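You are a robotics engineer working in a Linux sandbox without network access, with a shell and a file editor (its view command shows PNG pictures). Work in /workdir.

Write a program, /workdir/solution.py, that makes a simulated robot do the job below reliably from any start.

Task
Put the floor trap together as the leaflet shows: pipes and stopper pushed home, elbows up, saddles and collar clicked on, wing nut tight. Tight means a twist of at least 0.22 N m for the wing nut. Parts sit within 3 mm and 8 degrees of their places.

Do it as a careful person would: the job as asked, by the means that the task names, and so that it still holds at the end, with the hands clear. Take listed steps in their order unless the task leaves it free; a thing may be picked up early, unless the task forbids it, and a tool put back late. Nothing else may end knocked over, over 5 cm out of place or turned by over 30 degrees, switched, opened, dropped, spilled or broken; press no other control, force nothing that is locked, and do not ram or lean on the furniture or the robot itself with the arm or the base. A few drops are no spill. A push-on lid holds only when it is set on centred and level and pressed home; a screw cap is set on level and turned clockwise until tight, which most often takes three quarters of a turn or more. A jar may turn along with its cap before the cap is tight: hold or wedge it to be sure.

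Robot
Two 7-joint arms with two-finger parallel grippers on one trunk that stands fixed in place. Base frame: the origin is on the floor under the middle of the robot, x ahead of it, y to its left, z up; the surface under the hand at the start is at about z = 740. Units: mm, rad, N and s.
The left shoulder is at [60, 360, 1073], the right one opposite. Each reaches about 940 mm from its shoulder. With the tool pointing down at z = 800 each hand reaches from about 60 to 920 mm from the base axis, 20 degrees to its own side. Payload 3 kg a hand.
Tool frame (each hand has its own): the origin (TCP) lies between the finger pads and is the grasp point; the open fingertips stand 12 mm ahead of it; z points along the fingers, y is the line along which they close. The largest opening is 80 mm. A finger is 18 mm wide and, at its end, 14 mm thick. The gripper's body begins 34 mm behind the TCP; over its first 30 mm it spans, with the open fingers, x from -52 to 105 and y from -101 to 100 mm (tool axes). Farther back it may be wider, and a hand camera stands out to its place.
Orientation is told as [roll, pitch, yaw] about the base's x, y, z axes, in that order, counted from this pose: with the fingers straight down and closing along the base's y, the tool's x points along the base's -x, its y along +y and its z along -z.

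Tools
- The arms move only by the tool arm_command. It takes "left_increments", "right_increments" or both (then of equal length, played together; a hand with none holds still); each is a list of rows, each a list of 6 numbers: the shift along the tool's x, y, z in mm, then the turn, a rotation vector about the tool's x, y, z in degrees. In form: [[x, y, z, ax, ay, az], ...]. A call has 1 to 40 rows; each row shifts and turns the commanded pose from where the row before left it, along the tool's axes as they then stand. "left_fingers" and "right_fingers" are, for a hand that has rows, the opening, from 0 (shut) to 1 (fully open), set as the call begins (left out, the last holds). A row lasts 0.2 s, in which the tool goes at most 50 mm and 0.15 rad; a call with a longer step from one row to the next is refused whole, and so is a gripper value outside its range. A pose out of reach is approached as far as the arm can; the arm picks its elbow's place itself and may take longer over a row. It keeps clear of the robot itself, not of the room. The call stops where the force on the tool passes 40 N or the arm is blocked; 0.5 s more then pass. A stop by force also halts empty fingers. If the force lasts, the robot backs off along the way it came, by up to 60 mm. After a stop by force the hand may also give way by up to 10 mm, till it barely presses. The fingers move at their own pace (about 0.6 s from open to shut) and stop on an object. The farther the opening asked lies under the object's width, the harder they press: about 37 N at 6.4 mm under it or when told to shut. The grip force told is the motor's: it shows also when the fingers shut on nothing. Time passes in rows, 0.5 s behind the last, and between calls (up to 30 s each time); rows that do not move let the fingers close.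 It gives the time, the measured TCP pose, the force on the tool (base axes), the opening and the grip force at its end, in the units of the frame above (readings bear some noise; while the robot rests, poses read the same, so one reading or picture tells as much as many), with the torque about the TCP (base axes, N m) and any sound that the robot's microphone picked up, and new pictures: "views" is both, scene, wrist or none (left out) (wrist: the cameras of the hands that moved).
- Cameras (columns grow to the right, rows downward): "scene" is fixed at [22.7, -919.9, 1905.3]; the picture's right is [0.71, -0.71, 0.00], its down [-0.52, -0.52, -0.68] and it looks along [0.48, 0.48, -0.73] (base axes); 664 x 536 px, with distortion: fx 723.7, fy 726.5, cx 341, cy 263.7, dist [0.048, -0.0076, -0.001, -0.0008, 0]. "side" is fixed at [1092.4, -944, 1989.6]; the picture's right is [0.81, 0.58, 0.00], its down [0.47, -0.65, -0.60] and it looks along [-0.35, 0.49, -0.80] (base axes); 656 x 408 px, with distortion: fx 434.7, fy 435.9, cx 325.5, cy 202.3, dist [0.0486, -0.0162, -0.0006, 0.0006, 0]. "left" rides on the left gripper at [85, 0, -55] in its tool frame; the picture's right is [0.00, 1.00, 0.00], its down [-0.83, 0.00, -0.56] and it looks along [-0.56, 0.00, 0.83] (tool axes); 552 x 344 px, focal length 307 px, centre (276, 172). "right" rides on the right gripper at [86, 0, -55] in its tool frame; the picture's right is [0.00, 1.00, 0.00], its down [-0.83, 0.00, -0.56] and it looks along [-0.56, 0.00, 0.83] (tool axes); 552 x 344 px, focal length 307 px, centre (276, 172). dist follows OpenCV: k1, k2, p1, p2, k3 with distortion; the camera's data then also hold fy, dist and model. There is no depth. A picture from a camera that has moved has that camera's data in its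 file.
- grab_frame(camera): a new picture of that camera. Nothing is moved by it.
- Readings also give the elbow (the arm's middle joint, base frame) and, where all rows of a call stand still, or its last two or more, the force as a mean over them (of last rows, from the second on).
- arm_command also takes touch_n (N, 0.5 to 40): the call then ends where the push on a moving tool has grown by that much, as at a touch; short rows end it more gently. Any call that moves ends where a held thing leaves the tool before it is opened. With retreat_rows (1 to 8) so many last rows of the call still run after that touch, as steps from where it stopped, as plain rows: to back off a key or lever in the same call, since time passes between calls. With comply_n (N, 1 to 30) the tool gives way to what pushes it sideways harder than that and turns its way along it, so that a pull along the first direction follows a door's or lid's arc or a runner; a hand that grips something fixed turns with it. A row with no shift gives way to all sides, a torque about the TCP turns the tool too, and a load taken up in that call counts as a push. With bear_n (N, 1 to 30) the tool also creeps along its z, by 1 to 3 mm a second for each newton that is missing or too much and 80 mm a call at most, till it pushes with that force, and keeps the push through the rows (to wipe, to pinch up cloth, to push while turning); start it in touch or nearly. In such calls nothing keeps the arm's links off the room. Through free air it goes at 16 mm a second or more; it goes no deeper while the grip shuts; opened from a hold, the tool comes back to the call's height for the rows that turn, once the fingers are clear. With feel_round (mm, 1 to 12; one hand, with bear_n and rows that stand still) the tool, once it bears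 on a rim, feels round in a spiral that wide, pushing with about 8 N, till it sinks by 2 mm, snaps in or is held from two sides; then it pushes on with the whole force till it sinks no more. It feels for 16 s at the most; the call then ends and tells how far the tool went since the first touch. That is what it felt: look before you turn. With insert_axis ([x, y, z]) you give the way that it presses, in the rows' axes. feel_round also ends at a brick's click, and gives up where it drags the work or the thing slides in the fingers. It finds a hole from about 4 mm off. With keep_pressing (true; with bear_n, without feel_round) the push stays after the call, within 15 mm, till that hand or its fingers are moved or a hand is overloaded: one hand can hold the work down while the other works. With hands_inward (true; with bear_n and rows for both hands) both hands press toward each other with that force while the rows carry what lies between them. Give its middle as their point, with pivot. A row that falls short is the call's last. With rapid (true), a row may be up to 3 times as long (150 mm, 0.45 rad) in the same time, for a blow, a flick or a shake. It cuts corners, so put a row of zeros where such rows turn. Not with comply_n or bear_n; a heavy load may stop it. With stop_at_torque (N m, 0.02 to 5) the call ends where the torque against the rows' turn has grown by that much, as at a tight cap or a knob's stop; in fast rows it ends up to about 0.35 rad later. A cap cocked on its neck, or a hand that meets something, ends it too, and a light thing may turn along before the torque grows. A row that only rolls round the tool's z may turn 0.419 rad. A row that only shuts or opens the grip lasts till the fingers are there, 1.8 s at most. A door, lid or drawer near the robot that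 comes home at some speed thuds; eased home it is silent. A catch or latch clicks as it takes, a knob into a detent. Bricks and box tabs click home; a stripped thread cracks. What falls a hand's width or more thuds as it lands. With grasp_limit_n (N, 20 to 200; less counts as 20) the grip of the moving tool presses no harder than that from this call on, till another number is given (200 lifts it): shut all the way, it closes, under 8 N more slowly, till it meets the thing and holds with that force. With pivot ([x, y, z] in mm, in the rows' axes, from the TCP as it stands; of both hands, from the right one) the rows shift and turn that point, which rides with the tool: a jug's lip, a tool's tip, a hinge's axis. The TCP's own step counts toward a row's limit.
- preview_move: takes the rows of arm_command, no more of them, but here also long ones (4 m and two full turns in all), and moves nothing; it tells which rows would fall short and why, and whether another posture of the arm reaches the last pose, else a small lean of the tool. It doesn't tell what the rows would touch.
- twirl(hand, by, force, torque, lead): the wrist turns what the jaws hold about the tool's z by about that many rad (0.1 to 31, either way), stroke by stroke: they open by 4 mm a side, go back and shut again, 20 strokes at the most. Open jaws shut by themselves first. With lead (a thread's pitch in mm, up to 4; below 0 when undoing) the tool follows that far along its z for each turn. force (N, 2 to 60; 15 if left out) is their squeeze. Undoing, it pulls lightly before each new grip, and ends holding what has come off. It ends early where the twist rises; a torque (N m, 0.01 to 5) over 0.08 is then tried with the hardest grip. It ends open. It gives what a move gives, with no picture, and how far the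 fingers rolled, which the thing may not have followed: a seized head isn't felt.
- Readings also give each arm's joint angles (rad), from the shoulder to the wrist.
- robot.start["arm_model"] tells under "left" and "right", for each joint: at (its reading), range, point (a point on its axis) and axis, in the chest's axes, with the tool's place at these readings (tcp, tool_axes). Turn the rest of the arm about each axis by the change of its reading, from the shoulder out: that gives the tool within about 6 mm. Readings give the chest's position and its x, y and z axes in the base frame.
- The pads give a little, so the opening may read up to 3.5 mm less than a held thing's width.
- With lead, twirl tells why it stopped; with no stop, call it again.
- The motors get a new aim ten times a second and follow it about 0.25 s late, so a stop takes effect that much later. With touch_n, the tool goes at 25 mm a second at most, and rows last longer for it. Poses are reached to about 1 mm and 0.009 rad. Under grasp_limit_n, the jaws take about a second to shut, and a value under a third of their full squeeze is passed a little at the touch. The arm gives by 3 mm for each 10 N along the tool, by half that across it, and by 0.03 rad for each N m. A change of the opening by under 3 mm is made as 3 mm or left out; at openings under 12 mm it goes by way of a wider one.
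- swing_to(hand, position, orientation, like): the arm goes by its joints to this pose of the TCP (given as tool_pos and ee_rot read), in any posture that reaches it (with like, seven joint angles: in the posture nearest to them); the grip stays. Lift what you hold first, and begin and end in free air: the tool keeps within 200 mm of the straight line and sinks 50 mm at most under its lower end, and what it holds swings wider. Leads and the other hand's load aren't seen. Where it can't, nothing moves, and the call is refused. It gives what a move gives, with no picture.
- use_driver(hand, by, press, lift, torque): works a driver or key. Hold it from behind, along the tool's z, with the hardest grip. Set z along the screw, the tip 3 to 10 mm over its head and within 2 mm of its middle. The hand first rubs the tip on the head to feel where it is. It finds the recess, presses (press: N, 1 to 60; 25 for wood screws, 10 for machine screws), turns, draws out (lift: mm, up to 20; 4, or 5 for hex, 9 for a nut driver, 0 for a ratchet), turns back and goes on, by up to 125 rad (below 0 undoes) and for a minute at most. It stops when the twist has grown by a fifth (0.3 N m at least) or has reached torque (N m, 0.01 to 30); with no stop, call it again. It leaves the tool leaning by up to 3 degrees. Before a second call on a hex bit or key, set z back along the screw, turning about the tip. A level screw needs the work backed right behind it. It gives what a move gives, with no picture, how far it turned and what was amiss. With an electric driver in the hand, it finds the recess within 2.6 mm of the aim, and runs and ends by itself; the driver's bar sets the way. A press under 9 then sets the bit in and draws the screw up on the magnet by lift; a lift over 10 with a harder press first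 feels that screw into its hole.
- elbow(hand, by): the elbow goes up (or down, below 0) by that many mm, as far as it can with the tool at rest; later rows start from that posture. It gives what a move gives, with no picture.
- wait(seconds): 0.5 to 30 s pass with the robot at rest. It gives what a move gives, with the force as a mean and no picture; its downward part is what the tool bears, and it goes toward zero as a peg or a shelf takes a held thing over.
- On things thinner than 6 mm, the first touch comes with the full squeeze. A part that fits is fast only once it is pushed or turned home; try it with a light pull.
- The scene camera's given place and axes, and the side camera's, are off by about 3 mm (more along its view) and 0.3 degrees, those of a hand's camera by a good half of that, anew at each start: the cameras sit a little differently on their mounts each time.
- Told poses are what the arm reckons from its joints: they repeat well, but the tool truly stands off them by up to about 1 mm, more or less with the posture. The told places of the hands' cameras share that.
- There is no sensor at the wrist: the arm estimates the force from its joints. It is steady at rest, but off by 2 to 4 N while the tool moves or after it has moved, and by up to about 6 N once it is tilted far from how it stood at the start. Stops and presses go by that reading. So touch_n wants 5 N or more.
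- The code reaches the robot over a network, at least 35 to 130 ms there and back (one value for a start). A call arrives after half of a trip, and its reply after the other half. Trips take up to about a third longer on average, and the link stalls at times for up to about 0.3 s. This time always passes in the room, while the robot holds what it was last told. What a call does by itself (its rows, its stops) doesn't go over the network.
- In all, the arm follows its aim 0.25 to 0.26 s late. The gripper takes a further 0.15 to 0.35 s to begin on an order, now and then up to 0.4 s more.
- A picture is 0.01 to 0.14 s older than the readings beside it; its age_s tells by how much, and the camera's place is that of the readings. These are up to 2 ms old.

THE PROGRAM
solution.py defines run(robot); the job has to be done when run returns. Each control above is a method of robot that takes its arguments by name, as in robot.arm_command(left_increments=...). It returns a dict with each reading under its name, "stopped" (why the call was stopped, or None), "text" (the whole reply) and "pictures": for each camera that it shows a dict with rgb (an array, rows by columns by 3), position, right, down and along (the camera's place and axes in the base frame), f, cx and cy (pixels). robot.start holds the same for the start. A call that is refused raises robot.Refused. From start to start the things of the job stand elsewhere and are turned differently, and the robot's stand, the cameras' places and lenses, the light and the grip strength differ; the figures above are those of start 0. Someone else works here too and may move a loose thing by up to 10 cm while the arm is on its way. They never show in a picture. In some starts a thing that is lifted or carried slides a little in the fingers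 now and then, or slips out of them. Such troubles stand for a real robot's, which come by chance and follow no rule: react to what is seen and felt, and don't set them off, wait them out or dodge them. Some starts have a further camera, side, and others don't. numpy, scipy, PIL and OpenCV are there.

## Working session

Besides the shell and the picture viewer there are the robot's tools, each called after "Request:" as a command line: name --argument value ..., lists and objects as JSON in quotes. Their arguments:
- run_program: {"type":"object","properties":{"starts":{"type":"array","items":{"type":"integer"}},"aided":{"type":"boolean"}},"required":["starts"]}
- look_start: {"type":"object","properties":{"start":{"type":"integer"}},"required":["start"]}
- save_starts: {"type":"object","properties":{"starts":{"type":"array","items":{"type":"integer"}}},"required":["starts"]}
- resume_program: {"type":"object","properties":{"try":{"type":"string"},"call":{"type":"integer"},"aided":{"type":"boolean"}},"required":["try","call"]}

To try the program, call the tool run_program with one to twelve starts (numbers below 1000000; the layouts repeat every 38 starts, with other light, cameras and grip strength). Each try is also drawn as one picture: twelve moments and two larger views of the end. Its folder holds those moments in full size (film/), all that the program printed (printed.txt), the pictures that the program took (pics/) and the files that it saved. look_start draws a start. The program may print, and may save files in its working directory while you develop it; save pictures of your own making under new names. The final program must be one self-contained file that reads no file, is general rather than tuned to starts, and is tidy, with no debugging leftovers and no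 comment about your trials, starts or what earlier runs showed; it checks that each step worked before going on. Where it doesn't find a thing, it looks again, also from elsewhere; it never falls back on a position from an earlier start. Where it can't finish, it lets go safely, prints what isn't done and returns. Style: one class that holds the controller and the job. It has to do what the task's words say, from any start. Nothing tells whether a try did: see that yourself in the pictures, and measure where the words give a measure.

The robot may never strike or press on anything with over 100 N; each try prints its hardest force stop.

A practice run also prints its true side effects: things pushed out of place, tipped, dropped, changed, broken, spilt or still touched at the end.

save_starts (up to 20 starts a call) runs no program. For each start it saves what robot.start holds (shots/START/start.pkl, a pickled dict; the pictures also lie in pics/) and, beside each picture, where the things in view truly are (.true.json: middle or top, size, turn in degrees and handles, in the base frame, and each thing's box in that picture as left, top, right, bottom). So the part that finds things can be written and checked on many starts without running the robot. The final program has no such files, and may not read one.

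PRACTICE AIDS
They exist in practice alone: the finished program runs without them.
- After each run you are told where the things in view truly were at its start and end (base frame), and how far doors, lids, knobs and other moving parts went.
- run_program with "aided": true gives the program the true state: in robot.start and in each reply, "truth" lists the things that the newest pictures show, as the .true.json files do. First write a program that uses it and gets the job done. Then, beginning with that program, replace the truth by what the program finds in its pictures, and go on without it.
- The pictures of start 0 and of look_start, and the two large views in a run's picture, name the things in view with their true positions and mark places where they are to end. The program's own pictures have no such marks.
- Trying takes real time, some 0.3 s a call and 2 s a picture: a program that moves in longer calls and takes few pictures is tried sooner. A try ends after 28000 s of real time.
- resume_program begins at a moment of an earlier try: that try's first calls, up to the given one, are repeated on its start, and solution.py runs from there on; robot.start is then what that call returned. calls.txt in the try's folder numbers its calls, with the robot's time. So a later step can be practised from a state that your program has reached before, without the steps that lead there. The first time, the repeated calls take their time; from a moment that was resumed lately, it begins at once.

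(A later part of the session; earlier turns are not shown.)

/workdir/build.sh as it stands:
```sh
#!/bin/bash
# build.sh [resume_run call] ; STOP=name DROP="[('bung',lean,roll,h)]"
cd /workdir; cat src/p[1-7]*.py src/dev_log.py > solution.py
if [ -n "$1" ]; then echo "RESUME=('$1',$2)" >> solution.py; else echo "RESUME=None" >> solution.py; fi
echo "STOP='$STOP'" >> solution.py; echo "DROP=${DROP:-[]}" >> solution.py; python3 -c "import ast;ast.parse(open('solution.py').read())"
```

```bash
cd /workdir; sed -n 1,330p src/p7*.py
```

```text
# ---------------------------------------------------------------- the controller and the job

HOVER = 100.0  # how far over a grip the hand looks at the part
FOUND, SURE = 0.45, 0.66  # the scores at which a thing counts as seen, and as seen beyond doubt
PITCH, TWIST = 1.25, 0.6  # the nut's thread in mm, and the torque reading in N m that leaves it surely tight
SURVEY = [(540, 420, 1080, 0, 18), (720, 480, 1070, 0, 15), (720, 500, 1060, -90, 10), (690, 250, 1060, 75, 10),
          (720, 130, 1070, 0, 15), (540, 120, 1080, 0, 18)]  # x, y, z, yaw and pitch of the left hand; the right mirrors it


class Setback(Exception):
    """A move went wrong in a way that a new look and another try may mend."""


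class Mishap(Setback):
    """A setback by which other things may have been moved: a part fell, or the hand met something."""


class Impasse(Exception):
    """The job cannot go on."""


class FloorTrap:
    """Finds the trap and its parts with the hands' cameras and puts them together in the leaflet's order."""

    def __init__(self, robot):
        self.robot, self.readings = robot, dict(robot.start)
        self.arms = [Record(hand=hand, side=side, chain=arm_chain(robot.start, hand), bias=np.eye(4), camera=CAMERA,
                            wood=None, held=None, grip=None, width=0.0, parked=False)
                     for hand, side in (("right", -1), ("left", 1))]
        self.chains = [arm.chain for arm in self.arms]
        for arm in self.arms:
            arm.aim = self.told(arm)
        self.trap, self.goals, self.last, self.snapped, self.doubtful = None, leaflet_steps(), None, False, []
        self.fixed, self.things = [box(420, 1100, -700, 700, 0, TABLE + 200)], []
        self.ground = relief(self.fixed)

    # ------------------------------------------------------------ readings and plain moves

    def reading(self, arm, name):
        return np.array(self.readings[f"{arm.hand}_{name}"])

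    def told(self, arm):
        pose = shift(*self.reading(arm, "tool_pos"))
        pose[:3, :3] = Rotation.from_euler("xyz", self.reading(arm, "ee_rot")).as_matrix()
        return pose @ DOWN

    def tool(self, arm):
        """Where the fingers truly are."""
        return arm.bias @ self.told(arm)

    def aimed(self, arm):
        """Where the fingers are told to be."""
        return arm.bias @ arm.aim

    def command(self, arm, name, **arguments):
        """Makes one call; tells whether it ran to its end."""
        self.readings.update(getattr(self.robot, name)(**arguments))
        arm.parked = False
        sounds = [line for line in self.readings["text"].split("\n") if line.startswith("heard")]
        self.snapped |= any("snap" in line or "click" in line for line in sounds)
        whole = not self.readings["stopped"] and "out of reach" not in self.readings["text"]
        if not whole:
            arm.aim = self.told(arm)
        left = "left the tool" in (self.readings["stopped"] or "")
        if arm.held and (left or self.reading(arm, "gripper_width") < max(2.0, 0.5 * arm.width)):
            thing, arm.held = arm.held, None
            thing.pose, thing.lost = self.tool(arm) @ inverse(arm.grip), True
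            raise Mishap(f"the {thing.name} slipped out of the fingers")
        return whole

    def move(self, arm, *poses, pace=40.0, spin=8.0, **options):
        """Leads the fingers straight from pose to pose, by so many mm and degrees a row; tells whether they got there."""
        rows = []
        for pose in poses:
            start = arm.aim
            whole = difference(start, inverse(arm.bias) @ pose)
            count = int(np.ceil(max(norm(whole[:3]) / pace, norm(whole[3:]) / spin, 1)))
            for share in np.arange(1, count + 1) / count:
                row = difference(arm.aim, start @ nudge(share * whole))
                rows.append([*row[:3].round(1).tolist(), *row[3:].round(2).tolist()])
                arm.aim = arm.aim @ nudge(rows[-1])
        return all(self.command(arm, "arm_command", **{f"{arm.hand}_increments": rows[k:k + 40]}, **options)
                   for k in range(0, len(rows), 40))

    def glide(self, arm, *poses, **options):
        """A move that nothing should be in the way of."""
        if not self.move(arm, *poses, **options):
            raise Mishap(f"the {arm.hand} hand did not get through")

    def fingers(self, arm, opening):
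        rows = {f"{arm.hand}_increments": [[0.0] * 6] * 4, f"{arm.hand}_fingers": float(opening) / 80}
        self.command(arm, "arm_command", **rows)

    def lift(self, arm, height):
        self.glide(arm, shift(z=height) @ self.aimed(arm), pace=20)

    def descend(self, arm, pose):
        """Takes the hand sideways till it is over a pose, and then gently down to it."""
        self.glide(arm, shift(z=max(0, self.aimed(arm)[2, 3] - pose[2, 3])) @ pose, pose, pace=5, touch_n=12)

    def release(self, arm, opening):
        """Takes the strain off the part and lets go of it."""
        thing, arm.held = arm.held, None
        thing.pose = self.tool(arm) @ inverse(arm.grip)
        self.move(arm, self.tool(arm))
        self.fingers(arm, opening)

    def travel(self, arm, target):
        for other in self.arms:
            if other is not arm:
                self.park(other)
        self.cruise(arm, target)

    def cruise(self, arm, target):
        """Takes the hand up, over all that is known along a way that its joints can follow, and down to a pose."""
        arm.aim = self.told(arm)
        start, shares = self.tool(arm), np.linspace(0, 1, 18)
        posture = postures(arm.chain, [target])[0][0]
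        joints = np.linspace(self.reading(arm, "joint angles"), posture, len(shares))
        tools = forward(arm.chain, joints)[0]
        misses = np.linspace(difference(tools[0], start), difference(tools[-1], target), len(shares))
        tools = tools @ np.array([nudge(miss) for miss in misses])
        points = hand_points(tools, np.full(len(tools), self.reading(arm, "gripper_width")))[0]
        if arm.held:
            points = np.concatenate([points, [apply(tool @ inverse(arm.grip), arm.held.kind.points) for tool in tools]], 1)
        balls, radii = arm_balls(arm.chain, joints)
        room = np.min([headroom(self.ground, points, 4).min(1) - 8, points[..., 2].min(1) - TABLE - 60,
                       (balls[..., 2] - radii - self.ground[(-2, *cells_under(balls))]).min(1) - 10], 0)
        needed = np.pad(np.maximum(tools[:, 2, 3] - room, np.interp(shares, (0, 1), (start[2, 3], target[2, 3]))), 1, "edge")
        tools[:, 2, 3] = np.minimum(np.maximum.accumulate(needed)[2:], np.maximum.accumulate(needed[::-1])[:1:-1])
        self.glide(arm, *tools)
        self.straighten(arm)
        self.glide(arm, target, pace=25)

    def straighten(self, arm):
        """Brings the elbow to where the planner takes it to be."""
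        joints, reached = postures(arm.chain, [arm.aim])
        if reached[0] and np.abs(joints[0] - self.reading(arm, "joint angles")).max() > 0.2:
            angles = Rotation.from_matrix((arm.aim @ DOWN)[:3, :3]).as_euler("xyz")
            with suppress(self.robot.Refused):
                self.command(arm, "swing_to", hand=arm.hand, position=arm.aim[:3, 3].tolist(), orientation=angles.tolist(),
                             like=joints[0].tolist())

    def park(self, arm):
        if not arm.parked:
            self.cruise(arm, shift(380, 500 * arm.side, 1090) @ DOWN)
            arm.parked = True

    # ------------------------------------------------------------ looking

    def look(self, arm):
        self.command(arm, "grab_frame", camera=arm.hand)
        picture = self.readings["pictures"][arm.hand]
        view = make_view(picture, self.tool(arm), arm.camera, self.reading(arm, "gripper_width"))
        view.wood = arm.wood
        return view

    def looks(self, arm, tools):
        """Pictures from those of these poses that the hand gets to."""
        views = []
        for tool, reached in zip(tools, postures(arm.chain, tools)[1]):
            with suppress(Setback):
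                if reached:
                    self.travel(arm, tool)
                    views.append(self.look(arm))
        return views

    def overview(self, arm, offset=0.0):
        return self.looks(arm, [shift(x + offset, arm.side * (y + offset), z) @ turn(Z, arm.side * yaw + offset) @ turn(Y, pitch) @ DOWN
                                for x, y, z, yaw, pitch in SURVEY])

    def circle(self, arm, point, away, yaws):
        """Pictures of a point from several sides, each with the hand as upright as its reach allows."""
        outward = unit(np.cross(point - arm.chain.points[0], Z))
        tools = []
        for yaw in yaws:
            tries = [turn(outward, lean) @ turn(Z, arm.side * yaw) @ DOWN for lean in (0, 15, 30, 45)]
            tries = np.array([shift(*(point - apply(tool @ CAMERA, away * Z))) @ tool for tool in tries])
            costs = tool_costs(arm.chain, tries, self.ground + 25, np.full(len(tries), 80.0))
            tools += [tool for tool, cost in zip(tries, costs) if cost < 4][:1]
        return self.looks(arm, tools) if tools else []

    def solids(self, *without):
        return [s for t in self.things if not t.lost and all(t is not w for w in without) for s in placed(t.kind.solids, t.pose)]

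    def scenery(self, *without):
        """What may hide a part: the trap without its board, and the other things."""
        return placed(KINDS["trap"].solids[1:], self.trap) + self.solids(*without)

    def map_without(self, *things):
        self.ground = relief(self.fixed + self.solids(*things))
        return self.ground

    def find_trap(self):
        """Finds the trap and, by looking at it from all round, how each camera and each hand truly sits."""
        for arm in self.arms:
            self.park(arm)
        views = {arm.hand: [] for arm in self.arms}
        for offset in (0, 30, -30):
            for arm in self.arms:
                views[arm.hand] += self.overview(arm, offset)
                self.park(arm)
                arm.wood = wood_tones(views[arm.hand])
                for view in views[arm.hand]:
                    view.wood = arm.wood
            found = search(KINDS["trap"], sum(views.values(), []), [], {0: np.ones(CELLS, bool)})
            if found and found[0].score > 0.22:
                break
        else:
            raise Setback("the trap is nowhere to be seen")
        rough = found[0].pose
        self.ground = relief([box(-200, 200, -600, 600, 0, 80, rough), box(-60, 60, -60, 60, 0, 170, rough),
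                              box(200, 470, -330, 380, 0, 255, rough @ shift(90))])
        for arm in self.arms:
            views[arm.hand] += self.circle(arm, apply(rough, 50 * Z), 290, (70, 20, -35, -90, -135, -180))
            arm.camera, seen = calibrate(views[arm.hand], rough)
            self.park(arm)
            self.trap = shift(z=TABLE + BOARD - seen[2, 3]) @ seen if self.trap is None else self.trap
            arm.bias = self.trap @ inverse(seen)
            for view in views[arm.hand]:
                view.pose, view.fingers = arm.bias @ view.tool @ arm.camera, placed(view.fingers, arm.bias)
        self.fixed = placed(KINDS["trap"].solids, self.trap)
        for goal in self.goals:
            goal.seats, goal.way = self.trap @ goal.seats, self.trap[:3, :3] @ goal.way
        return sum(views.values(), [])

    def search(self, kind, views, count=1, fallen=False, near=None):
        """Where these views show things of a kind on the bench or the board, anywhere or near a point."""
        on_board = inset(KINDS["trap"].solids[0], self.trap, SPOTS)
        allowed = (inset(BENCH, self.trap, SPOTS) > 0) & (SPOTS[..., 0] < 1020 if near is None else norm(SPOTS - near) < 220)
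        return search(kind, views, self.scenery(), {0: allowed & (on_board < 25), BOARD: allowed & (on_board > -10)}, count, fallen)

    def take_stock(self):
        views = self.find_trap()
        self.things = [Record(name=name, kind=kind, pose=None, lost=True, loose=bool(kind.pinches), judged=None, sought=0, shunned=0)
                       for name, kind in KINDS.items() if name != "trap" for _ in range(kind.count)]
        for least, kind in product((SURE - 0.1, FOUND), KINDS.values()):
            while lost := [thing for thing in self.things if thing.kind is kind and thing.lost]:
                places = [found for found in self.search(kind, views, len(lost)) if found.score > least]
                for thing, found in zip(lost, places):
                    thing.pose, thing.lost = found.pose, False
                if not places:
                    break
        for thing in self.things:
            if not thing.lost and np.allclose(thing.pose[2], (shift(z=TABLE) @ thing.kind.rests[0])[2]):
                self.fixed += placed(thing.kind.holder, thing.pose @ inverse(thing.kind.rests[0]))
        if self.things[0].lost:
            self.fixed.append(box(290, 470, -330, 380, 0, 255, self.trap))

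    def surround(self, point):
        """Close pictures of a point from all round."""
        arm = self.arms[int(point[1] > 0)]
        self.map_without()
        self.fingers(arm, 80)
        return self.circle(arm, point, 330, (60, -20, -100, -170))

    def seek(self, thing):
        """Looks for a lost part: closely where it was, and then where a look over the whole bench suggests."""
        kind, guess, fallen, fits = thing.kind, thing.pose, thing.pose is not None, [Record(score=0)]
        for offset in (30, -30, 0):
            if guess is not None:
                point = middle_of(kind, guess) * (1, 1, 0) + (TABLE + 15) * Z
                if views := self.surround(point):
                    fits += [refine(kind, guess, views, self.scenery(), True), *self.search(kind, views, 1, True, point)]
            found = max(fits, key=lambda fit: fit.score)
            if found.score > SURE or not offset:
                break
            self.map_without()
            views = [view for arm in self.arms for view in self.overview(arm, offset)]
            guess = next((place.pose for place in self.search(kind, views, 1, fallen)), None)
        thing.sought += 1
        if found.score > FOUND:
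            twins = found.pose @ kind.twins
            thing.pose, thing.lost, thing.sought = twins[off_rest(kind, twins).argmin()], False, 0

    def review(self):
        """Looks over the whole bench, and counts each loose part that no longer lies as it did as lost."""
        self.map_without()
        views = [view for arm in self.arms for view in self.overview(arm)]
        for thing in self.loose(self.trap[:3, 3]):
            found = settle(thing.kind, thing.pose, views, self.scenery(thing), 2)
            thing.lost = found.score < SURE - 0.1 or norm(found.moved[:3]) > 4

    # ------------------------------------------------------------ handling

    def take(self, thing, leg):
        """Looks at a part from over its grip, twice on the way down, and takes it, unless that needs a new plan."""
        arm, grips, planned = self.arms[leg.arm], grips_of(thing.kind), thing.pose
        grip, others = grips.tool[leg.grip], self.scenery(thing)
        self.map_without()
        tool, opening = swerved(thing.pose @ grip, grips.opening[leg.grip], leg.swerve)
        self.fingers(arm, opening)
        self.travel(arm, shift(z=HOVER) @ tool)
        for height in (40, 0):
            view = self.look(arm)
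            found = settle(thing.kind, thing.pose, [view], others, 2.5)
            if height:
                found = max(found, refine(thing.kind, thing.pose, [view], others), key=lambda fit: fit.score + 0.1 * (fit is found))
            if found.score < FOUND:
                thing.lost = True
                raise Setback(f"the {thing.name} is not where it was")
            thing.pose = nearest_twin(thing.kind, found.pose, planned)
            change = difference(planned @ grip, thing.pose @ grip)
            if norm(change[:3]) > 8 or norm(change[3:]) > 10:
                return False
            self.descend(arm, shift(z=height) @ swerved(thing.pose @ grip, grips.opening[leg.grip], leg.swerve)[0])
        self.fingers(arm, 0)
        width = self.reading(arm, "gripper_width")
        if not -4.5 < width - grips.width[leg.grip] < 2.5:
            self.fingers(arm, opening)
            raise Setback(f"the fingers missed the {thing.name}")
        arm.held, arm.grip, arm.width, arm.opening = thing, grip, width, grips.opening[leg.grip]
        self.map_without(thing)
        goal = self.goals[0]
        short, beside = remaining(goal, thing.pose)
        if thing.kind is goal.kind and beside < 12 and (inside := goal.depth + goal.drop + 8 - short) > 0:
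            self.glide(arm, shift(*-inside * goal.way) @ self.aimed(arm), pace=4)
        self.lift(arm, 25)
        return True

    def see_held(self, arm, view):
        """Finds out how the part has slid in the fingers and, if enough of it shows, how it has turned."""
        solids, tool = arm.held.kind.solids, self.tool(arm)
        pose = tool @ inverse(arm.grip)
        free = np.repeat([True, visible_edges(view, placed(solids, pose), []).weights.sum() > 70], 3)
        near, far = (fit(solids, pose, tool @ shift(z=PAD), free * leeway, [view])
                     for leeway in ([1.5, 0.6, 1.5, 0.5, 0, 1], [6, 0.6, 6, 1.5, 9, 4]))
        margin = 1.03 if abs(far.moved[4]) > 2 else 1.25
```

```bash
cd /workdir; sed -n 331,660p src/p7*.py
```

```text
        found = far if far.quality * far.seen > margin * near.quality * near.seen + 4 else near
        if found.quality > 0.3:
            arm.grip = inverse(found.pose) @ tool

    def see_seat(self, arm, view, seat):
        """The shift of the trap around a seat, as this view shows it."""
        solids = placed(KINDS["trap"].solids, self.trap) + self.solids(*(thing for thing in self.things if thing.loose))
        near = [solid for solid in solids if distance([solid], seat[None, :3, 3])[0] < 90]
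        held = placed(arm.held.kind.solids, self.tool(arm) @ inverse(arm.grip))
        found = fit(near, np.eye(4), seat, [0.8, 0.8, 0.5, 0, 0, 0], [view], held + solids)
        return found.pose if found.quality > 0.3 and found.seen > 60 else np.eye(4)

    def set_down(self, arm, pose):
        """Lowers the held part till it touches and lets go; if it may come to rest otherwise, it counts as lost."""
        thing = arm.held
        self.travel(arm, shift(z=40) @ pose @ arm.grip)
        self.see_held(arm, self.look(arm))
        end = pose @ arm.grip
        if self.move(arm, shift(z=40) @ end, shift(z=8) @ end, pace=5, touch_n=12):
            self.move(arm, shift(z=-3) @ end, pace=1, touch_n=5)
        thing.lost = self.ahead(arm, -Z, end) > 4 or off_rest(thing.kind, pose) > 5
        self.release(arm, arm.opening)
        thing.pose = pose
        self.lift(arm, 60)

    def haul(self, arm, leg):
        """Sets the held collar over a part that no hand gets at, draws the part nearer, and puts the collar back."""
        self.travel(arm, shift(z=60) @ leg.end @ arm.grip)
        self.see_held(arm, self.look(arm))
        self.descend(arm, leg.end @ arm.grip)
        self.move(arm, shift(*leg.tow.haul) @ self.aimed(arm), pace=4, touch_n=12)
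        leg.tow.load.pose = shift(*leg.tow.haul) @ leg.tow.load.pose
        self.lift(arm, 70)
        self.map_without(arm.held)
        leg.tow.load.lost = True
        self.set_down(arm, arm.held.pose)

    def line_up(self, arm, goal, seat):
        """Brings a part before its seat, and returns the seat as it shows from there."""
        back, seen = shift(*-goal.way * (goal.depth + 8)), seat
        self.travel(arm, shift(z=60) @ back @ seat @ arm.grip)
        for _ in range(2):
            view = self.look(arm)
            self.see_held(arm, view)
            seen = self.see_seat(arm, view, seen) @ seat
            self.descend(arm, back @ seen @ arm.grip)
        return seen

    def ahead(self, arm, way, end):
        """How far the fingers still have to go, along a way, to a pose."""
        return (end[:3, 3] - self.tool(arm)[:3, 3]) @ way

    def enter(self, arm, goal, end):
        """Slides a part in till it is nearly home, feeling round where it meets the rim; backs off if it doesn't go in."""
        self.move(arm, shift(*-goal.way * 2.5 * bool(goal.force)) @ end, pace=2, touch_n=10)
        if self.ahead(arm, goal.way, end) > 4.5 and not self.snapped:
            self.command(arm, "arm_command", **{f"{arm.hand}_increments": [[0.0] * 6] * 3}, bear_n=8, feel_round=4,
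                         insert_axis=(goal.way @ self.told(arm)[:3, :3]).tolist())
            arm.aim = self.told(arm)
        ahead = self.ahead(arm, goal.way, end)
        if self.snapped or ahead < min(goal.depth / 2, 7):
            return True
        self.move(arm, shift(*-goal.way * (goal.depth + 8 - ahead)) @ self.tool(arm), pace=4)
        return False

    def push(self, arm, way, end, most):
        """Pushes, a little harder each time, till something snaps, the force is reached or the fingers slide past the end."""
        idle = min(self.reading(arm, "wrist_force") @ way, 2)
        for _ in range(30):
            if self.snapped or idle - self.reading(arm, "wrist_force") @ way >= most or self.ahead(arm, way, end) < -4:
                break
            if not self.move(arm, shift(*1.2 * way) @ self.aimed(arm)):
                break

    def screw(self, arm, height):
        """Turns the nut down from this height of the fingers, in half turns with a new grip for each, till it is tight."""
        thing, grip, lowest = arm.held, arm.grip, self.trap[2, 3] + 168.5
        sense = np.sign(arm.chain.axes[6] @ arm.chain.tool[:3, 2])
        stroke = 90 + sense * np.degrees(arm.chain.limits[6].mean() - self.reading(arm, "joint angles")[6])

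        def roll(degrees, rise=0.0, **options):
            nut, shares = self.aimed(arm) @ inverse(grip), np.linspace(0, 1, 2 + int(abs(degrees) / 20))[1:]
            return self.move(arm, *(shift(*nut[:3, 3]) @ turn(Z, -share * degrees) @ shift(*share * rise * Z - nut[:3, 3])
                                    @ nut @ grip for share in shares), spin=20, **options)

        for _ in range(30):
            sink = min(PITCH * stroke / 360, height - lowest)
            if stroke > 10 and not roll(stroke, -sink, stop_at_torque=0.35):
                for _ in range(24):
                    roll(4)
                    self.command(arm, "wait", seconds=0.5)
                    if self.reading(arm, "wrist_torque")[2] > TWIST:
                        return True
            arm.held, stroke, height = None, 180, height - sink
            self.fingers(arm, 58)
            roll(-stroke, height - self.aimed(arm)[2, 3])
            self.fingers(arm, 0)
            arm.held = thing
        return False

    def press(self, arm, thing, goal):
        """Presses a part home with the fingertips; returns the arm that is over it afterwards."""
        plan = pressing(self.chains, goal, thing.pose, self.map_without())
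        if np.isfinite(plan.cost):
            arm, start = self.arms[plan.arm], shift(*-10 * goal.way) @ plan.tool
            self.fingers(arm, goal.spread)
            self.travel(arm, shift(z=40) @ start)
            self.descend(arm, start)
            self.move(arm, plan.tool, pace=2, touch_n=7)
            self.push(arm, goal.way, shift(*goal.depth / 2 * goal.way) @ plan.tool, 34 if goal.snaps else max(goal.force, 12) + 6)
            self.move(arm, start, pace=5)
            self.lift(arm, 70)
        return arm

    def shortfall(self, arm, thing, goal):
        """Looks how far a part that was let go is from home. One that is not on its way in counts as loose again."""
        kind, others = thing.kind, self.scenery(thing)
        for closely in (False, True):
            views = self.surround(thing.pose[:3, 3]) if closely else [self.look(arm)]
            found = fit(kind.solids, thing.pose, thing.pose, [2 + 3 * closely] * 6, views, others)
            short, beside = remaining(goal, found.pose)
            if found.quality > 0.33 and beside < 3.5 and short < 0.7 * goal.depth + 2:
                thing.pose = found.pose if short > 1.5 else thing.pose
                return short
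        thing.loose = thing.lost = True
        raise Setback(f"the {thing.name} is not in its place")

    def fit_in(self, arm, goal, seat):
        """Brings the held part home and lets go of it; tells whether it is fast there."""
        thing, home, self.snapped = arm.held, shift(z=-goal.drop) @ seat, False
        for _ in range(3):
            end = self.line_up(arm, goal, seat) @ arm.grip
            if self.enter(arm, goal, end):
                break
        else:
            raise Setback(f"the {goal.name} does not go in")
        if goal.force:
            self.push(arm, goal.way, end, goal.force)
        threaded = goal.anvil is None
        tight = threaded and self.screw(arm, end[2, 3])
        self.release(arm, 58 if threaded else arm.opening)
        thing.pose[:3, 3], thing.loose = home[:3, 3], False
        self.lift(arm, 70)
        for pressed in (False, True):
            if tight or goal.snaps and self.snapped:
                thing.pose = home
                return True
            if self.shortfall(arm, thing, goal) < (2.8 if pressed else 1.6) and not (goal.snaps or threaded):
                return True
            if not (pressed or threaded):
                arm = self.press(arm, thing, goal)
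        if threaded or goal.refits == 3:
            return False
        thing.loose, goal.refits = True, goal.refits + 1
        raise Setback(f"the {goal.name} is not fast")

    # ------------------------------------------------------------ the job

    def loose(self, point, name=None):
        """The parts that lie about, of one kind or of any, the nearest to a point first."""
        things = [thing for thing in self.things if thing.loose and not thing.lost and name in (None, thing.name)]
        return sorted(things, key=lambda thing: norm(middle_of(thing.kind, thing.pose)[:2] - point[:2]))

    def takes(self, thing, *without):
        return taking_costs(self.chains, thing.kind, thing.pose, self.map_without(thing, *without)) + thing.shunned

    def aside(self, thing, *without):
        """The leg to a stop where a part is in no one's way and can still be taken when the rest is built."""
        takes = self.takes(thing, *without)
        later = relief(self.fixed + self.solids(thing) + stretches(self.goals))
        stops = [stop for stop in free_stops(thing.kind, self.trap, later)
                 if norm(stop[:2, 3] - thing.pose[:2, 3]) > 80 and norm(stop[:2, 3] - self.trap[:2, 3]) > 240]
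        if not stops or not np.isfinite(takes).any():
            return Record(cost=np.inf)
        goal = next(goal for goal in self.goals if goal.kind is thing.kind)
        return detour(self.chains, thing, takes, seating_costs(self.chains, goal, self.ground).min(1), np.array(stops), later)

    def route(self, thing, ends, costs, *without):
        """The next leg of a part's way to one of these ends: the last, if that is easy, or else one to a stop."""
        takes = self.takes(thing, *without)
        leg = best_leg(thing, takes, costs, ends, True)
        if leg.cost > 7 and np.isfinite(takes).any() and len(stops := free_stops(thing.kind, self.trap, self.ground)):
            leg = min(leg, detour(self.chains, thing, takes, costs.min(1), stops, self.ground), key=cost_of)
        return leg

    def homeward(self, thing, goal, *without):
        return self.route(thing, goal.seats, seating_costs(self.chains, goal, self.map_without(thing, *without)), *without)

    def in_the_way(self):
        """A part that a pipe would run into, or that would be hard to take once the trap is built, if there is one."""
        built = self.fixed + self.solids(*self.loose(self.trap[:3, 3]))
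        for thing in self.loose(self.trap[:3, 3]):
            gap = gap_to(stretches(self.goals), thing)
            if thing.kind is not self.goals[0].kind and thing.judged is not thing.pose and gap < 150:
                last = max(k for k, goal in enumerate(self.goals) if goal.kind is thing.kind)
                before = [s for goal in self.goals[:last] for s in placed(goal.kind.solids, goal.seats[0])]
                now, then = (taking_costs(self.chains, thing.kind, thing.pose, relief(built + more)).min() for more in ([], before))
                if gap < 8 or then > max(min(now, 18) + 2, 5):
                    return thing
                thing.judged = thing.pose
        return None

    def fetching(self, thing, *without):
        """The collar's next leg on its way to draw a part nearer."""
        for collar in self.loose(self.trap[:3, 3], "collar"):
            tow = hauling(self.chains, collar.kind, thing, self.map_without(collar, thing, *without))
            if np.isfinite(tow.cost):
                leg = self.route(collar, tow.ends, tow.costs)
                leg.tow, leg.last = tow if leg.last else None, False
                return leg
        return Record(cost=np.inf)

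    def cleared(self, thing, planner):
        """A part's leg by this planner or, if a neighbour is much in its way, the leg that moves the neighbour."""
        leg = planner(thing)
        if leg.cost > 25:
            for other in self.loose(middle_of(thing.kind, thing.pose))[1:4]:
                if planner(thing, other).cost < min(leg.cost - 15, 99) and np.isfinite((away := self.aside(other)).cost):
                    return away
        return leg

    def unblock(self, thing, planner):
        """The next leg for a part that may be hard to get at; it may have to be righted or fetched first."""
        leg = self.cleared(thing, planner)
        if leg.cost > 40 and off_rest(thing.kind, thing.pose) > 20:
            leg = min(leg, righting(self.chains, thing, self.takes(thing), self.trap, self.ground), key=cost_of)
        if leg.cost > 40:
            leg = min(leg, self.cleared(thing, self.fetching), key=cost_of)
        return leg

    def choose(self, goal):
        """The next leg towards a goal."""
        while thing := self.in_the_way():
            if np.isfinite((leg := self.unblock(thing, self.aside)).cost):
                return leg
            thing.judged = thing.pose
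        legs, things = [], sorted(self.loose(goal.seats[0, :3, 3], goal.name), key=lambda thing: thing is not self.last)
        for thing in [thing for thing in things if gap_to(stretches([goal]), thing) < 8] or things:
            legs.append(self.homeward(thing, goal))
            if legs[-1].cost < 25:
                return legs[-1]
        for thing in [leg.thing for leg in sorted(legs, key=cost_of)]:
            if np.isfinite((leg := self.unblock(thing, lambda part, *more: self.homeward(part, goal, *more))).cost):
                return leg
        raise Impasse(f"no grip leads the {goal.name} to its place")

    def advance(self, goal):
        """Carries out one leg towards a goal; tells whether the goal is reached."""
        for thing in self.things:
            needed = thing.kind is goal.kind and not self.loose(goal.seats[0, :3, 3], goal.name)
            if thing.loose and thing.lost and thing.sought <= needed:
                self.seek(thing)
        if not self.loose(goal.seats[0, :3, 3], goal.name):
            raise Impasse(f"no {goal.name} is to be seen")
        leg = self.choose(goal)
        thing = self.last = leg.thing
        try:
            if not self.take(thing, leg):
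                return False
            if leg.tow:
                self.haul(self.arms[leg.arm], leg)
            elif not leg.last:
                self.set_down(self.arms[leg.arm], leg.end)
            elif not self.fit_in(self.arms[leg.arm], goal, leg.end):
                self.doubtful.append(goal.name)
        except Setback:
            if not thing.lost:
                thing.shunned = thing.shunned + 4 * similar_grips(thing.kind, leg.grip)
                thing.lost = thing.loose and self.arms[leg.arm].held is None
            raise
        return leg.last

    def recover(self):
        """Sets down what is held, where it was taken or else where it is, and raises the hands."""
        for arm in self.arms:
            for place in ("where it was", "where it is"):
                try:
                    if arm.held and place == "where it was":
                        self.set_down(arm, arm.held.pose)
                    elif arm.held:
                        self.move(arm, shift(z=TABLE - self.tool(arm)[2, 3]) @ self.tool(arm), pace=5, touch_n=8)
                        arm.held.lost = True
                        self.release(arm, arm.opening)
                    if self.tool(arm)[2, 3] < TABLE + 200:
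                        arm.aim = self.told(arm)
                        self.lift(arm, 60)
                    break
                except Setback as setback:
                    print(f"While backing off, {setback}.")

    def achieve(self, goal):
        for _ in range(16):
            try:
                if self.advance(goal):
                    return
            except Setback as setback:
                print(f"Trying again: {setback}.")
                self.recover()
                if isinstance(setback, Mishap):
                    self.review()
        raise Impasse(f"the {goal.name} could not be fitted")

    def assemble(self):
        try:
            self.take_stock()
            while self.goals:
                self.achieve(self.goals[0])
                self.goals.pop(0)
        except (Setback, Impasse) as reason:
            print(f"Stopping: {reason}.")
        for arm in self.arms:
            with suppress(Setback):
                self.park(arm)
        undone = [f"{name} (not surely fast)" for name in self.doubtful] + [goal.name for goal in self.goals]
        print("Not done: " + ", ".join(undone) if undone else "The floor trap is put together.")


def run(robot):
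    FloorTrap(robot).assemble()
```

```bash
cd /workdir; cat src/dev_log.py; cat ev.sh; cat sub.py
```

```text
# ================= DEV =================
import pickle,time,os,io,traceback
_log=open('log.txt','w');_print=print
def print(*a,**k):_print(*a,file=_log,flush=True)
np.set_printoptions(precision=1,suppress=True,linewidth=200)
class _P(pickle.Pickler):
    def persistent_id(self,o):
        return next((n for n,k in KINDS.items() if k is o),None) if isinstance(o,Record) else None
class _U(pickle.Unpickler):
    def persistent_load(self,n):return KINDS[n]
class _Robot:
    def __init__(s,r):s.r=r;s.start=r.start;s.Refused=r.Refused;s.n=0;s.pics=0;s.tag=''
    def __getattr__(s,name):
        def call(**k):
            try:out=getattr(s.r,name)(**k)
            except s.r.Refused as e:
                print('   #%d %s REFUSED %s'%(s.n,name,str(e)[:200]));raise
            finally:s.n+=1
            if name=="grab_frame":
                s.pics+=1
                if "heard" in out["text"]:print("   #%d grab %s"%(s.n,out["text"][:300]))
                if s.pics==1:print("   grab keys",list(out))
                return out
            x=' | '.join(l for l in out['text'].split('\n') if not l.startswith(('clock','left','right_','right j','chest','pictures','stops so','stopped','hardest press')))
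            h=k.get('hand') or ('left' if 'left_increments' in k else 'right' if 'right_increments' in k else s.h);s.h=h
            if out['stopped'] or x or s.tag:
                print('   #%d %s %s %s F%s T%.2f w%.1f %s %s'%(s.n,s.tag or name,h[0],np.array(out[h+'_tool_pos']),np.array(out[h+'_wrist_force']).round().astype(int),out[h+'_wrist_torque'][2],out[h+'_gripper_width'],(out['stopped'] or '').replace('stopped in ','').replace('the force on the tool ','F ').replace(' hand)',')').replace('; the commanded pose is now the measured one','')[:110],x[:200]))
            return out
        return call
def _draw(v,models,name,others=()):
    im=cv2.resize(np.clip(v.rgb-12,0,255).astype(np.uint8)[...,::-1],None,fx=1.5,fy=1.5,interpolation=cv2.INTER_CUBIC)
    for m,col in zip(models,((0,255,0),(255,0,255),(0,255,255))):
        for p in visible_edges(v,m,others).pixels: cv2.circle(im,tuple(((p+.5)*24-8).astype(int)),10,col,-1,cv2.LINE_AA,4)
    cv2.imwrite(name+'.jpg',im[::-1,::-1],[cv2.IMWRITE_JPEG_QUALITY,85])
_fit=fit;_fits=[]
def fit(*a,**k):
    r=_fit(*a,**k);_fits.append(r);del _fits[:-4];return r
class Dev(FloorTrap):
    def say(s,*a):print('#%d t%.0f'%(s.robot.n,s.readings['clock']),*a,flush=True)
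    def look(s,arm):
        s.view=super().look(arm);return s.view
    def take_stock(s):
        if RESUME:
            d=_U(open('/workdir/runs/%s/state_%d.pkl'%RESUME,'rb')).load();r=s.readings;vars(s).update(d);s.readings={**s.readings,**r};s.chains=[a.chain for a in s.arms];s.robot.n=RESUME[1];G=leaflet_steps()[-len(s.goals):]
            for g in G:g.seats,g.way=s.trap@g.seats,s.trap[:3,:3]@g.way
            s.goals=G
            for a in s.arms:a.wood=np.r_[a.wood[:3],a.wood[0]-a.wood[2]/5]
            for t in s.things:t.sought=0;t.shunned=getattr(t,"shunned",0)
            return
        super().take_stock()
        s.say('trap',s.trap[:3,3],'%.2f'%heading(s.trap[:3,0]),'cpu %.0f'%time.process_time())
        for a in s.arms:print('  ',a.hand,'mount',difference(CAMERA,a.camera).round(2).tolist(),'bias',a.bias[:3,3]+(a.bias[:3,:3]-np.eye(3))@s.trap[:3,3])
        print('  ',' '.join('%s%s'%(t.name[:3],'LOST' if t.lost else middle_of(t.kind,t.pose).round().astype(int)) for t in s.things))
    def search(s,kind,views,count=1,fallen=False,near=None):
        R=super().search(kind,views,count,fallen,near);n=next(n for n,k in KINDS.items() if k is kind)
        if len(views)<14 or min([r.score for r in R]+[len(R)==count])<0.55:
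            s.say('search',n,len(views),' '.join('%.2f%s%s'%(r.score,middle_of(kind,r.pose).round().astype(int),r.pose[2,:3].round(1)) for r in R))
            _P(open('views_%d.pkl'%s.robot.n,'wb')).dump(([Record(**{**vars(v),'rgb':(v.rgb-12).round().clip(0,255).astype(np.uint8),'slopes':None,'likeness':{}}) for v in views],s.things,s.trap))
        return R
    def review(s):
        super().review();s.say('review lost:',[t.name for t in s.things if t.lost])
    def seek(s,t):
        super().seek(t);s.say('seek',t.name,'LOST' if t.lost else '%s tilt %.0f'%(middle_of(t.kind,t.pose).round(),off_rest(t.kind,t.pose)))
    def advance(s,goal):
        _P(open('state_%d.pkl'%s.robot.n,'wb')).dump({k:({a:b for a,b in v.items() if a!='pictures'} if k=='readings' else v) for k,v in vars(s).items() if k not in('robot','view','ground')})
        if STOP and goal.name==STOP:raise SystemError
        return super().advance(goal)
    def take(s,thing,leg):
        G=grips_of(thing.kind);g=G.tool[leg.grip];p=thing.pose;s.n0=s.robot.n
        s.say('TAKE',thing.name,'rl'[leg.arm],middle_of(thing.kind,p).round(),'cost %.1f w%.0f lean %.0f>%.0f sw %s'%(leg.cost,G.width[leg.grip],leaning(p@g),leaning(leg.end@g),leg.swerve),'home' if leg.last else leg.end[:3,3].round())
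        try:return super().take(thing,leg)
        finally:
            print('   seen',difference(shift(*p[:3,3]),thing.pose@inverse(p)@shift(*p[:3,3]))[[0,1,5]],'q%.2f'%_fits[-1].quality,'w',s.reading(s.arms[leg.arm],'gripper_width'))
            if hasattr(s,'view'):_draw(s.view,[placed(thing.kind.solids,thing.pose)],'d%04d_take_%s'%(s.robot.n,thing.name))
    def see_held(s,arm,view):
        g=arm.grip;super().see_held(arm,view);t=s.tool(arm)
        print('   held',difference(inverse(g)@g,inverse(arm.grip@shift(z=PAD))@g@shift(z=PAD)),'q',' '.join('%.2f/%d'%(f.quality,f.seen) for f in _fits[-2:]))
        _draw(view,[placed(arm.held.kind.solids,t@inverse(arm.grip))],'d%04d_held_%s'%(s.robot.n,arm.held.name))
    def see_seat(s,arm,view,seat):
        r=super().see_seat(arm,view,seat);print('   seat',r[:3,3],'q%.2f/%d'%(_fits[-1].quality,_fits[-1].seen))
        held=placed(arm.held.kind.solids,s.tool(arm)@inverse(arm.grip));rest=placed(placed(KINDS['trap'].solids,s.trap)+s.solids(*(t for t in s.things if t.loose)),r)
        _draw(view,[held,rest],'d%04d_held_%s'%(s.robot.n,arm.held.name),held+rest);return r
    def tagged(s,tag,f,*a):
        old,s.robot.tag=s.robot.tag,tag
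        try:return f(*a)
        finally:s.robot.tag=old
    def enter(s,arm,goal,end):
        r=s.tagged('enter',super().enter,arm,goal,end);print('   ahead %.1f'%s.ahead(arm,goal.way,end),r);return r
    def push(s,arm,way,end,most):
        n=s.robot.n;super().push(arm,way,end,most);print('   push',s.snapped,'calls',s.robot.n-n,'F',s.reading(arm,'wrist_force'),'ahead %.1f'%s.ahead(arm,way,end))
    def screw(s,*a):
        r=s.tagged('screw',super().screw,*a);print('   tight',r);return r
    def press(s,arm,thing,goal):
        p=pressing(s.chains,goal,thing.pose,s.map_without());s.say('PRESS',thing.name,'rl'[p.arm],'cost %.1f lean %.0f'%(p.cost,leaning(p.tool)));return super().press(arm,thing,goal)
    def shortfall(s,arm,thing,goal):
        home=thing.pose.copy()
        try:r=super().shortfall(arm,thing,goal);print('   short %.1f'%r);return r
        finally:
            f=_fits[-1];print('   verify',f.moved,'q%.2f/%d'%(f.quality,f.seen));_draw(s.view,[placed(thing.kind.solids,home),placed(thing.kind.solids,f.pose)],'d%04d_done_%s'%(s.robot.n,thing.name))
    def line_up(s,arm,goal,seat):
        todo=[d for d in DROP if d[0]==goal.name]
        if todo:
            DROP.remove(todo[0]);_,lean,roll,h=todo[0];s.say('DROP',todo[0]);t=s.aimed(arm);p=t[:3,3]+h*Z
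            to=shift(*p)@turn(t[:3,1],lean)@turn(t[:3,0],roll)@shift(*-t[:3,3])@t
            s.glide(arm,shift(z=h)@t);s.move(arm,to);th=arm.held;th.pose=s.tool(arm)@inverse(arm.grip);arm.held=None;th.lost=True;s.fingers(arm,80);raise Setback('dev drop')
        return super().line_up(arm,goal,seat)
def run(robot):
    d=Dev(_Robot(robot))
    try:d.assemble()
    except SystemError:pass
    except Exception:print(traceback.format_exc());raise
    d.say('end pics',d.robot.pics,'cpu %.0f'%time.process_time())
#!/bin/bash
# ev.sh run : the notable events of a run
for d in "$@"; do echo "== $d"; grep -E "Trying|While|Stopping|Not done|put together|Traceback|Error|seek|review|search|DROP|PRESS [^c]|LOST|REFUSED|passed its limit|leant|thud|crack|left the|end pics|blocked|slid|fell|tight F" runs/$d/log.txt | sed 's/F\[[^]]*\] T[-0-9.]* //; s/(the readings.*//; s/  */ /g' | cut -c1-${W:-130} | uniq -c | sed 's/^ *1 //' | head -${N:-25}; done
def sub(f,a,b):
    f='/workdir/src/'+{1:'p1_geometry',2:'p2_arm',3:'p3_models',4:'p4_vision',5:'p5_find',6:'p6_plan',7:'p7_job',0:'dev_log'}[f]+'.py'
    s=open(f).read();assert s.count(a)==1,(f,s.count(a),a);open(f,'w').write(s.replace(a,b))
```

```bash
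cd /workdir; ./build.sh; tail -3 solution.py
```

```text
RESUME=None
STOP=''
DROP=[]
```

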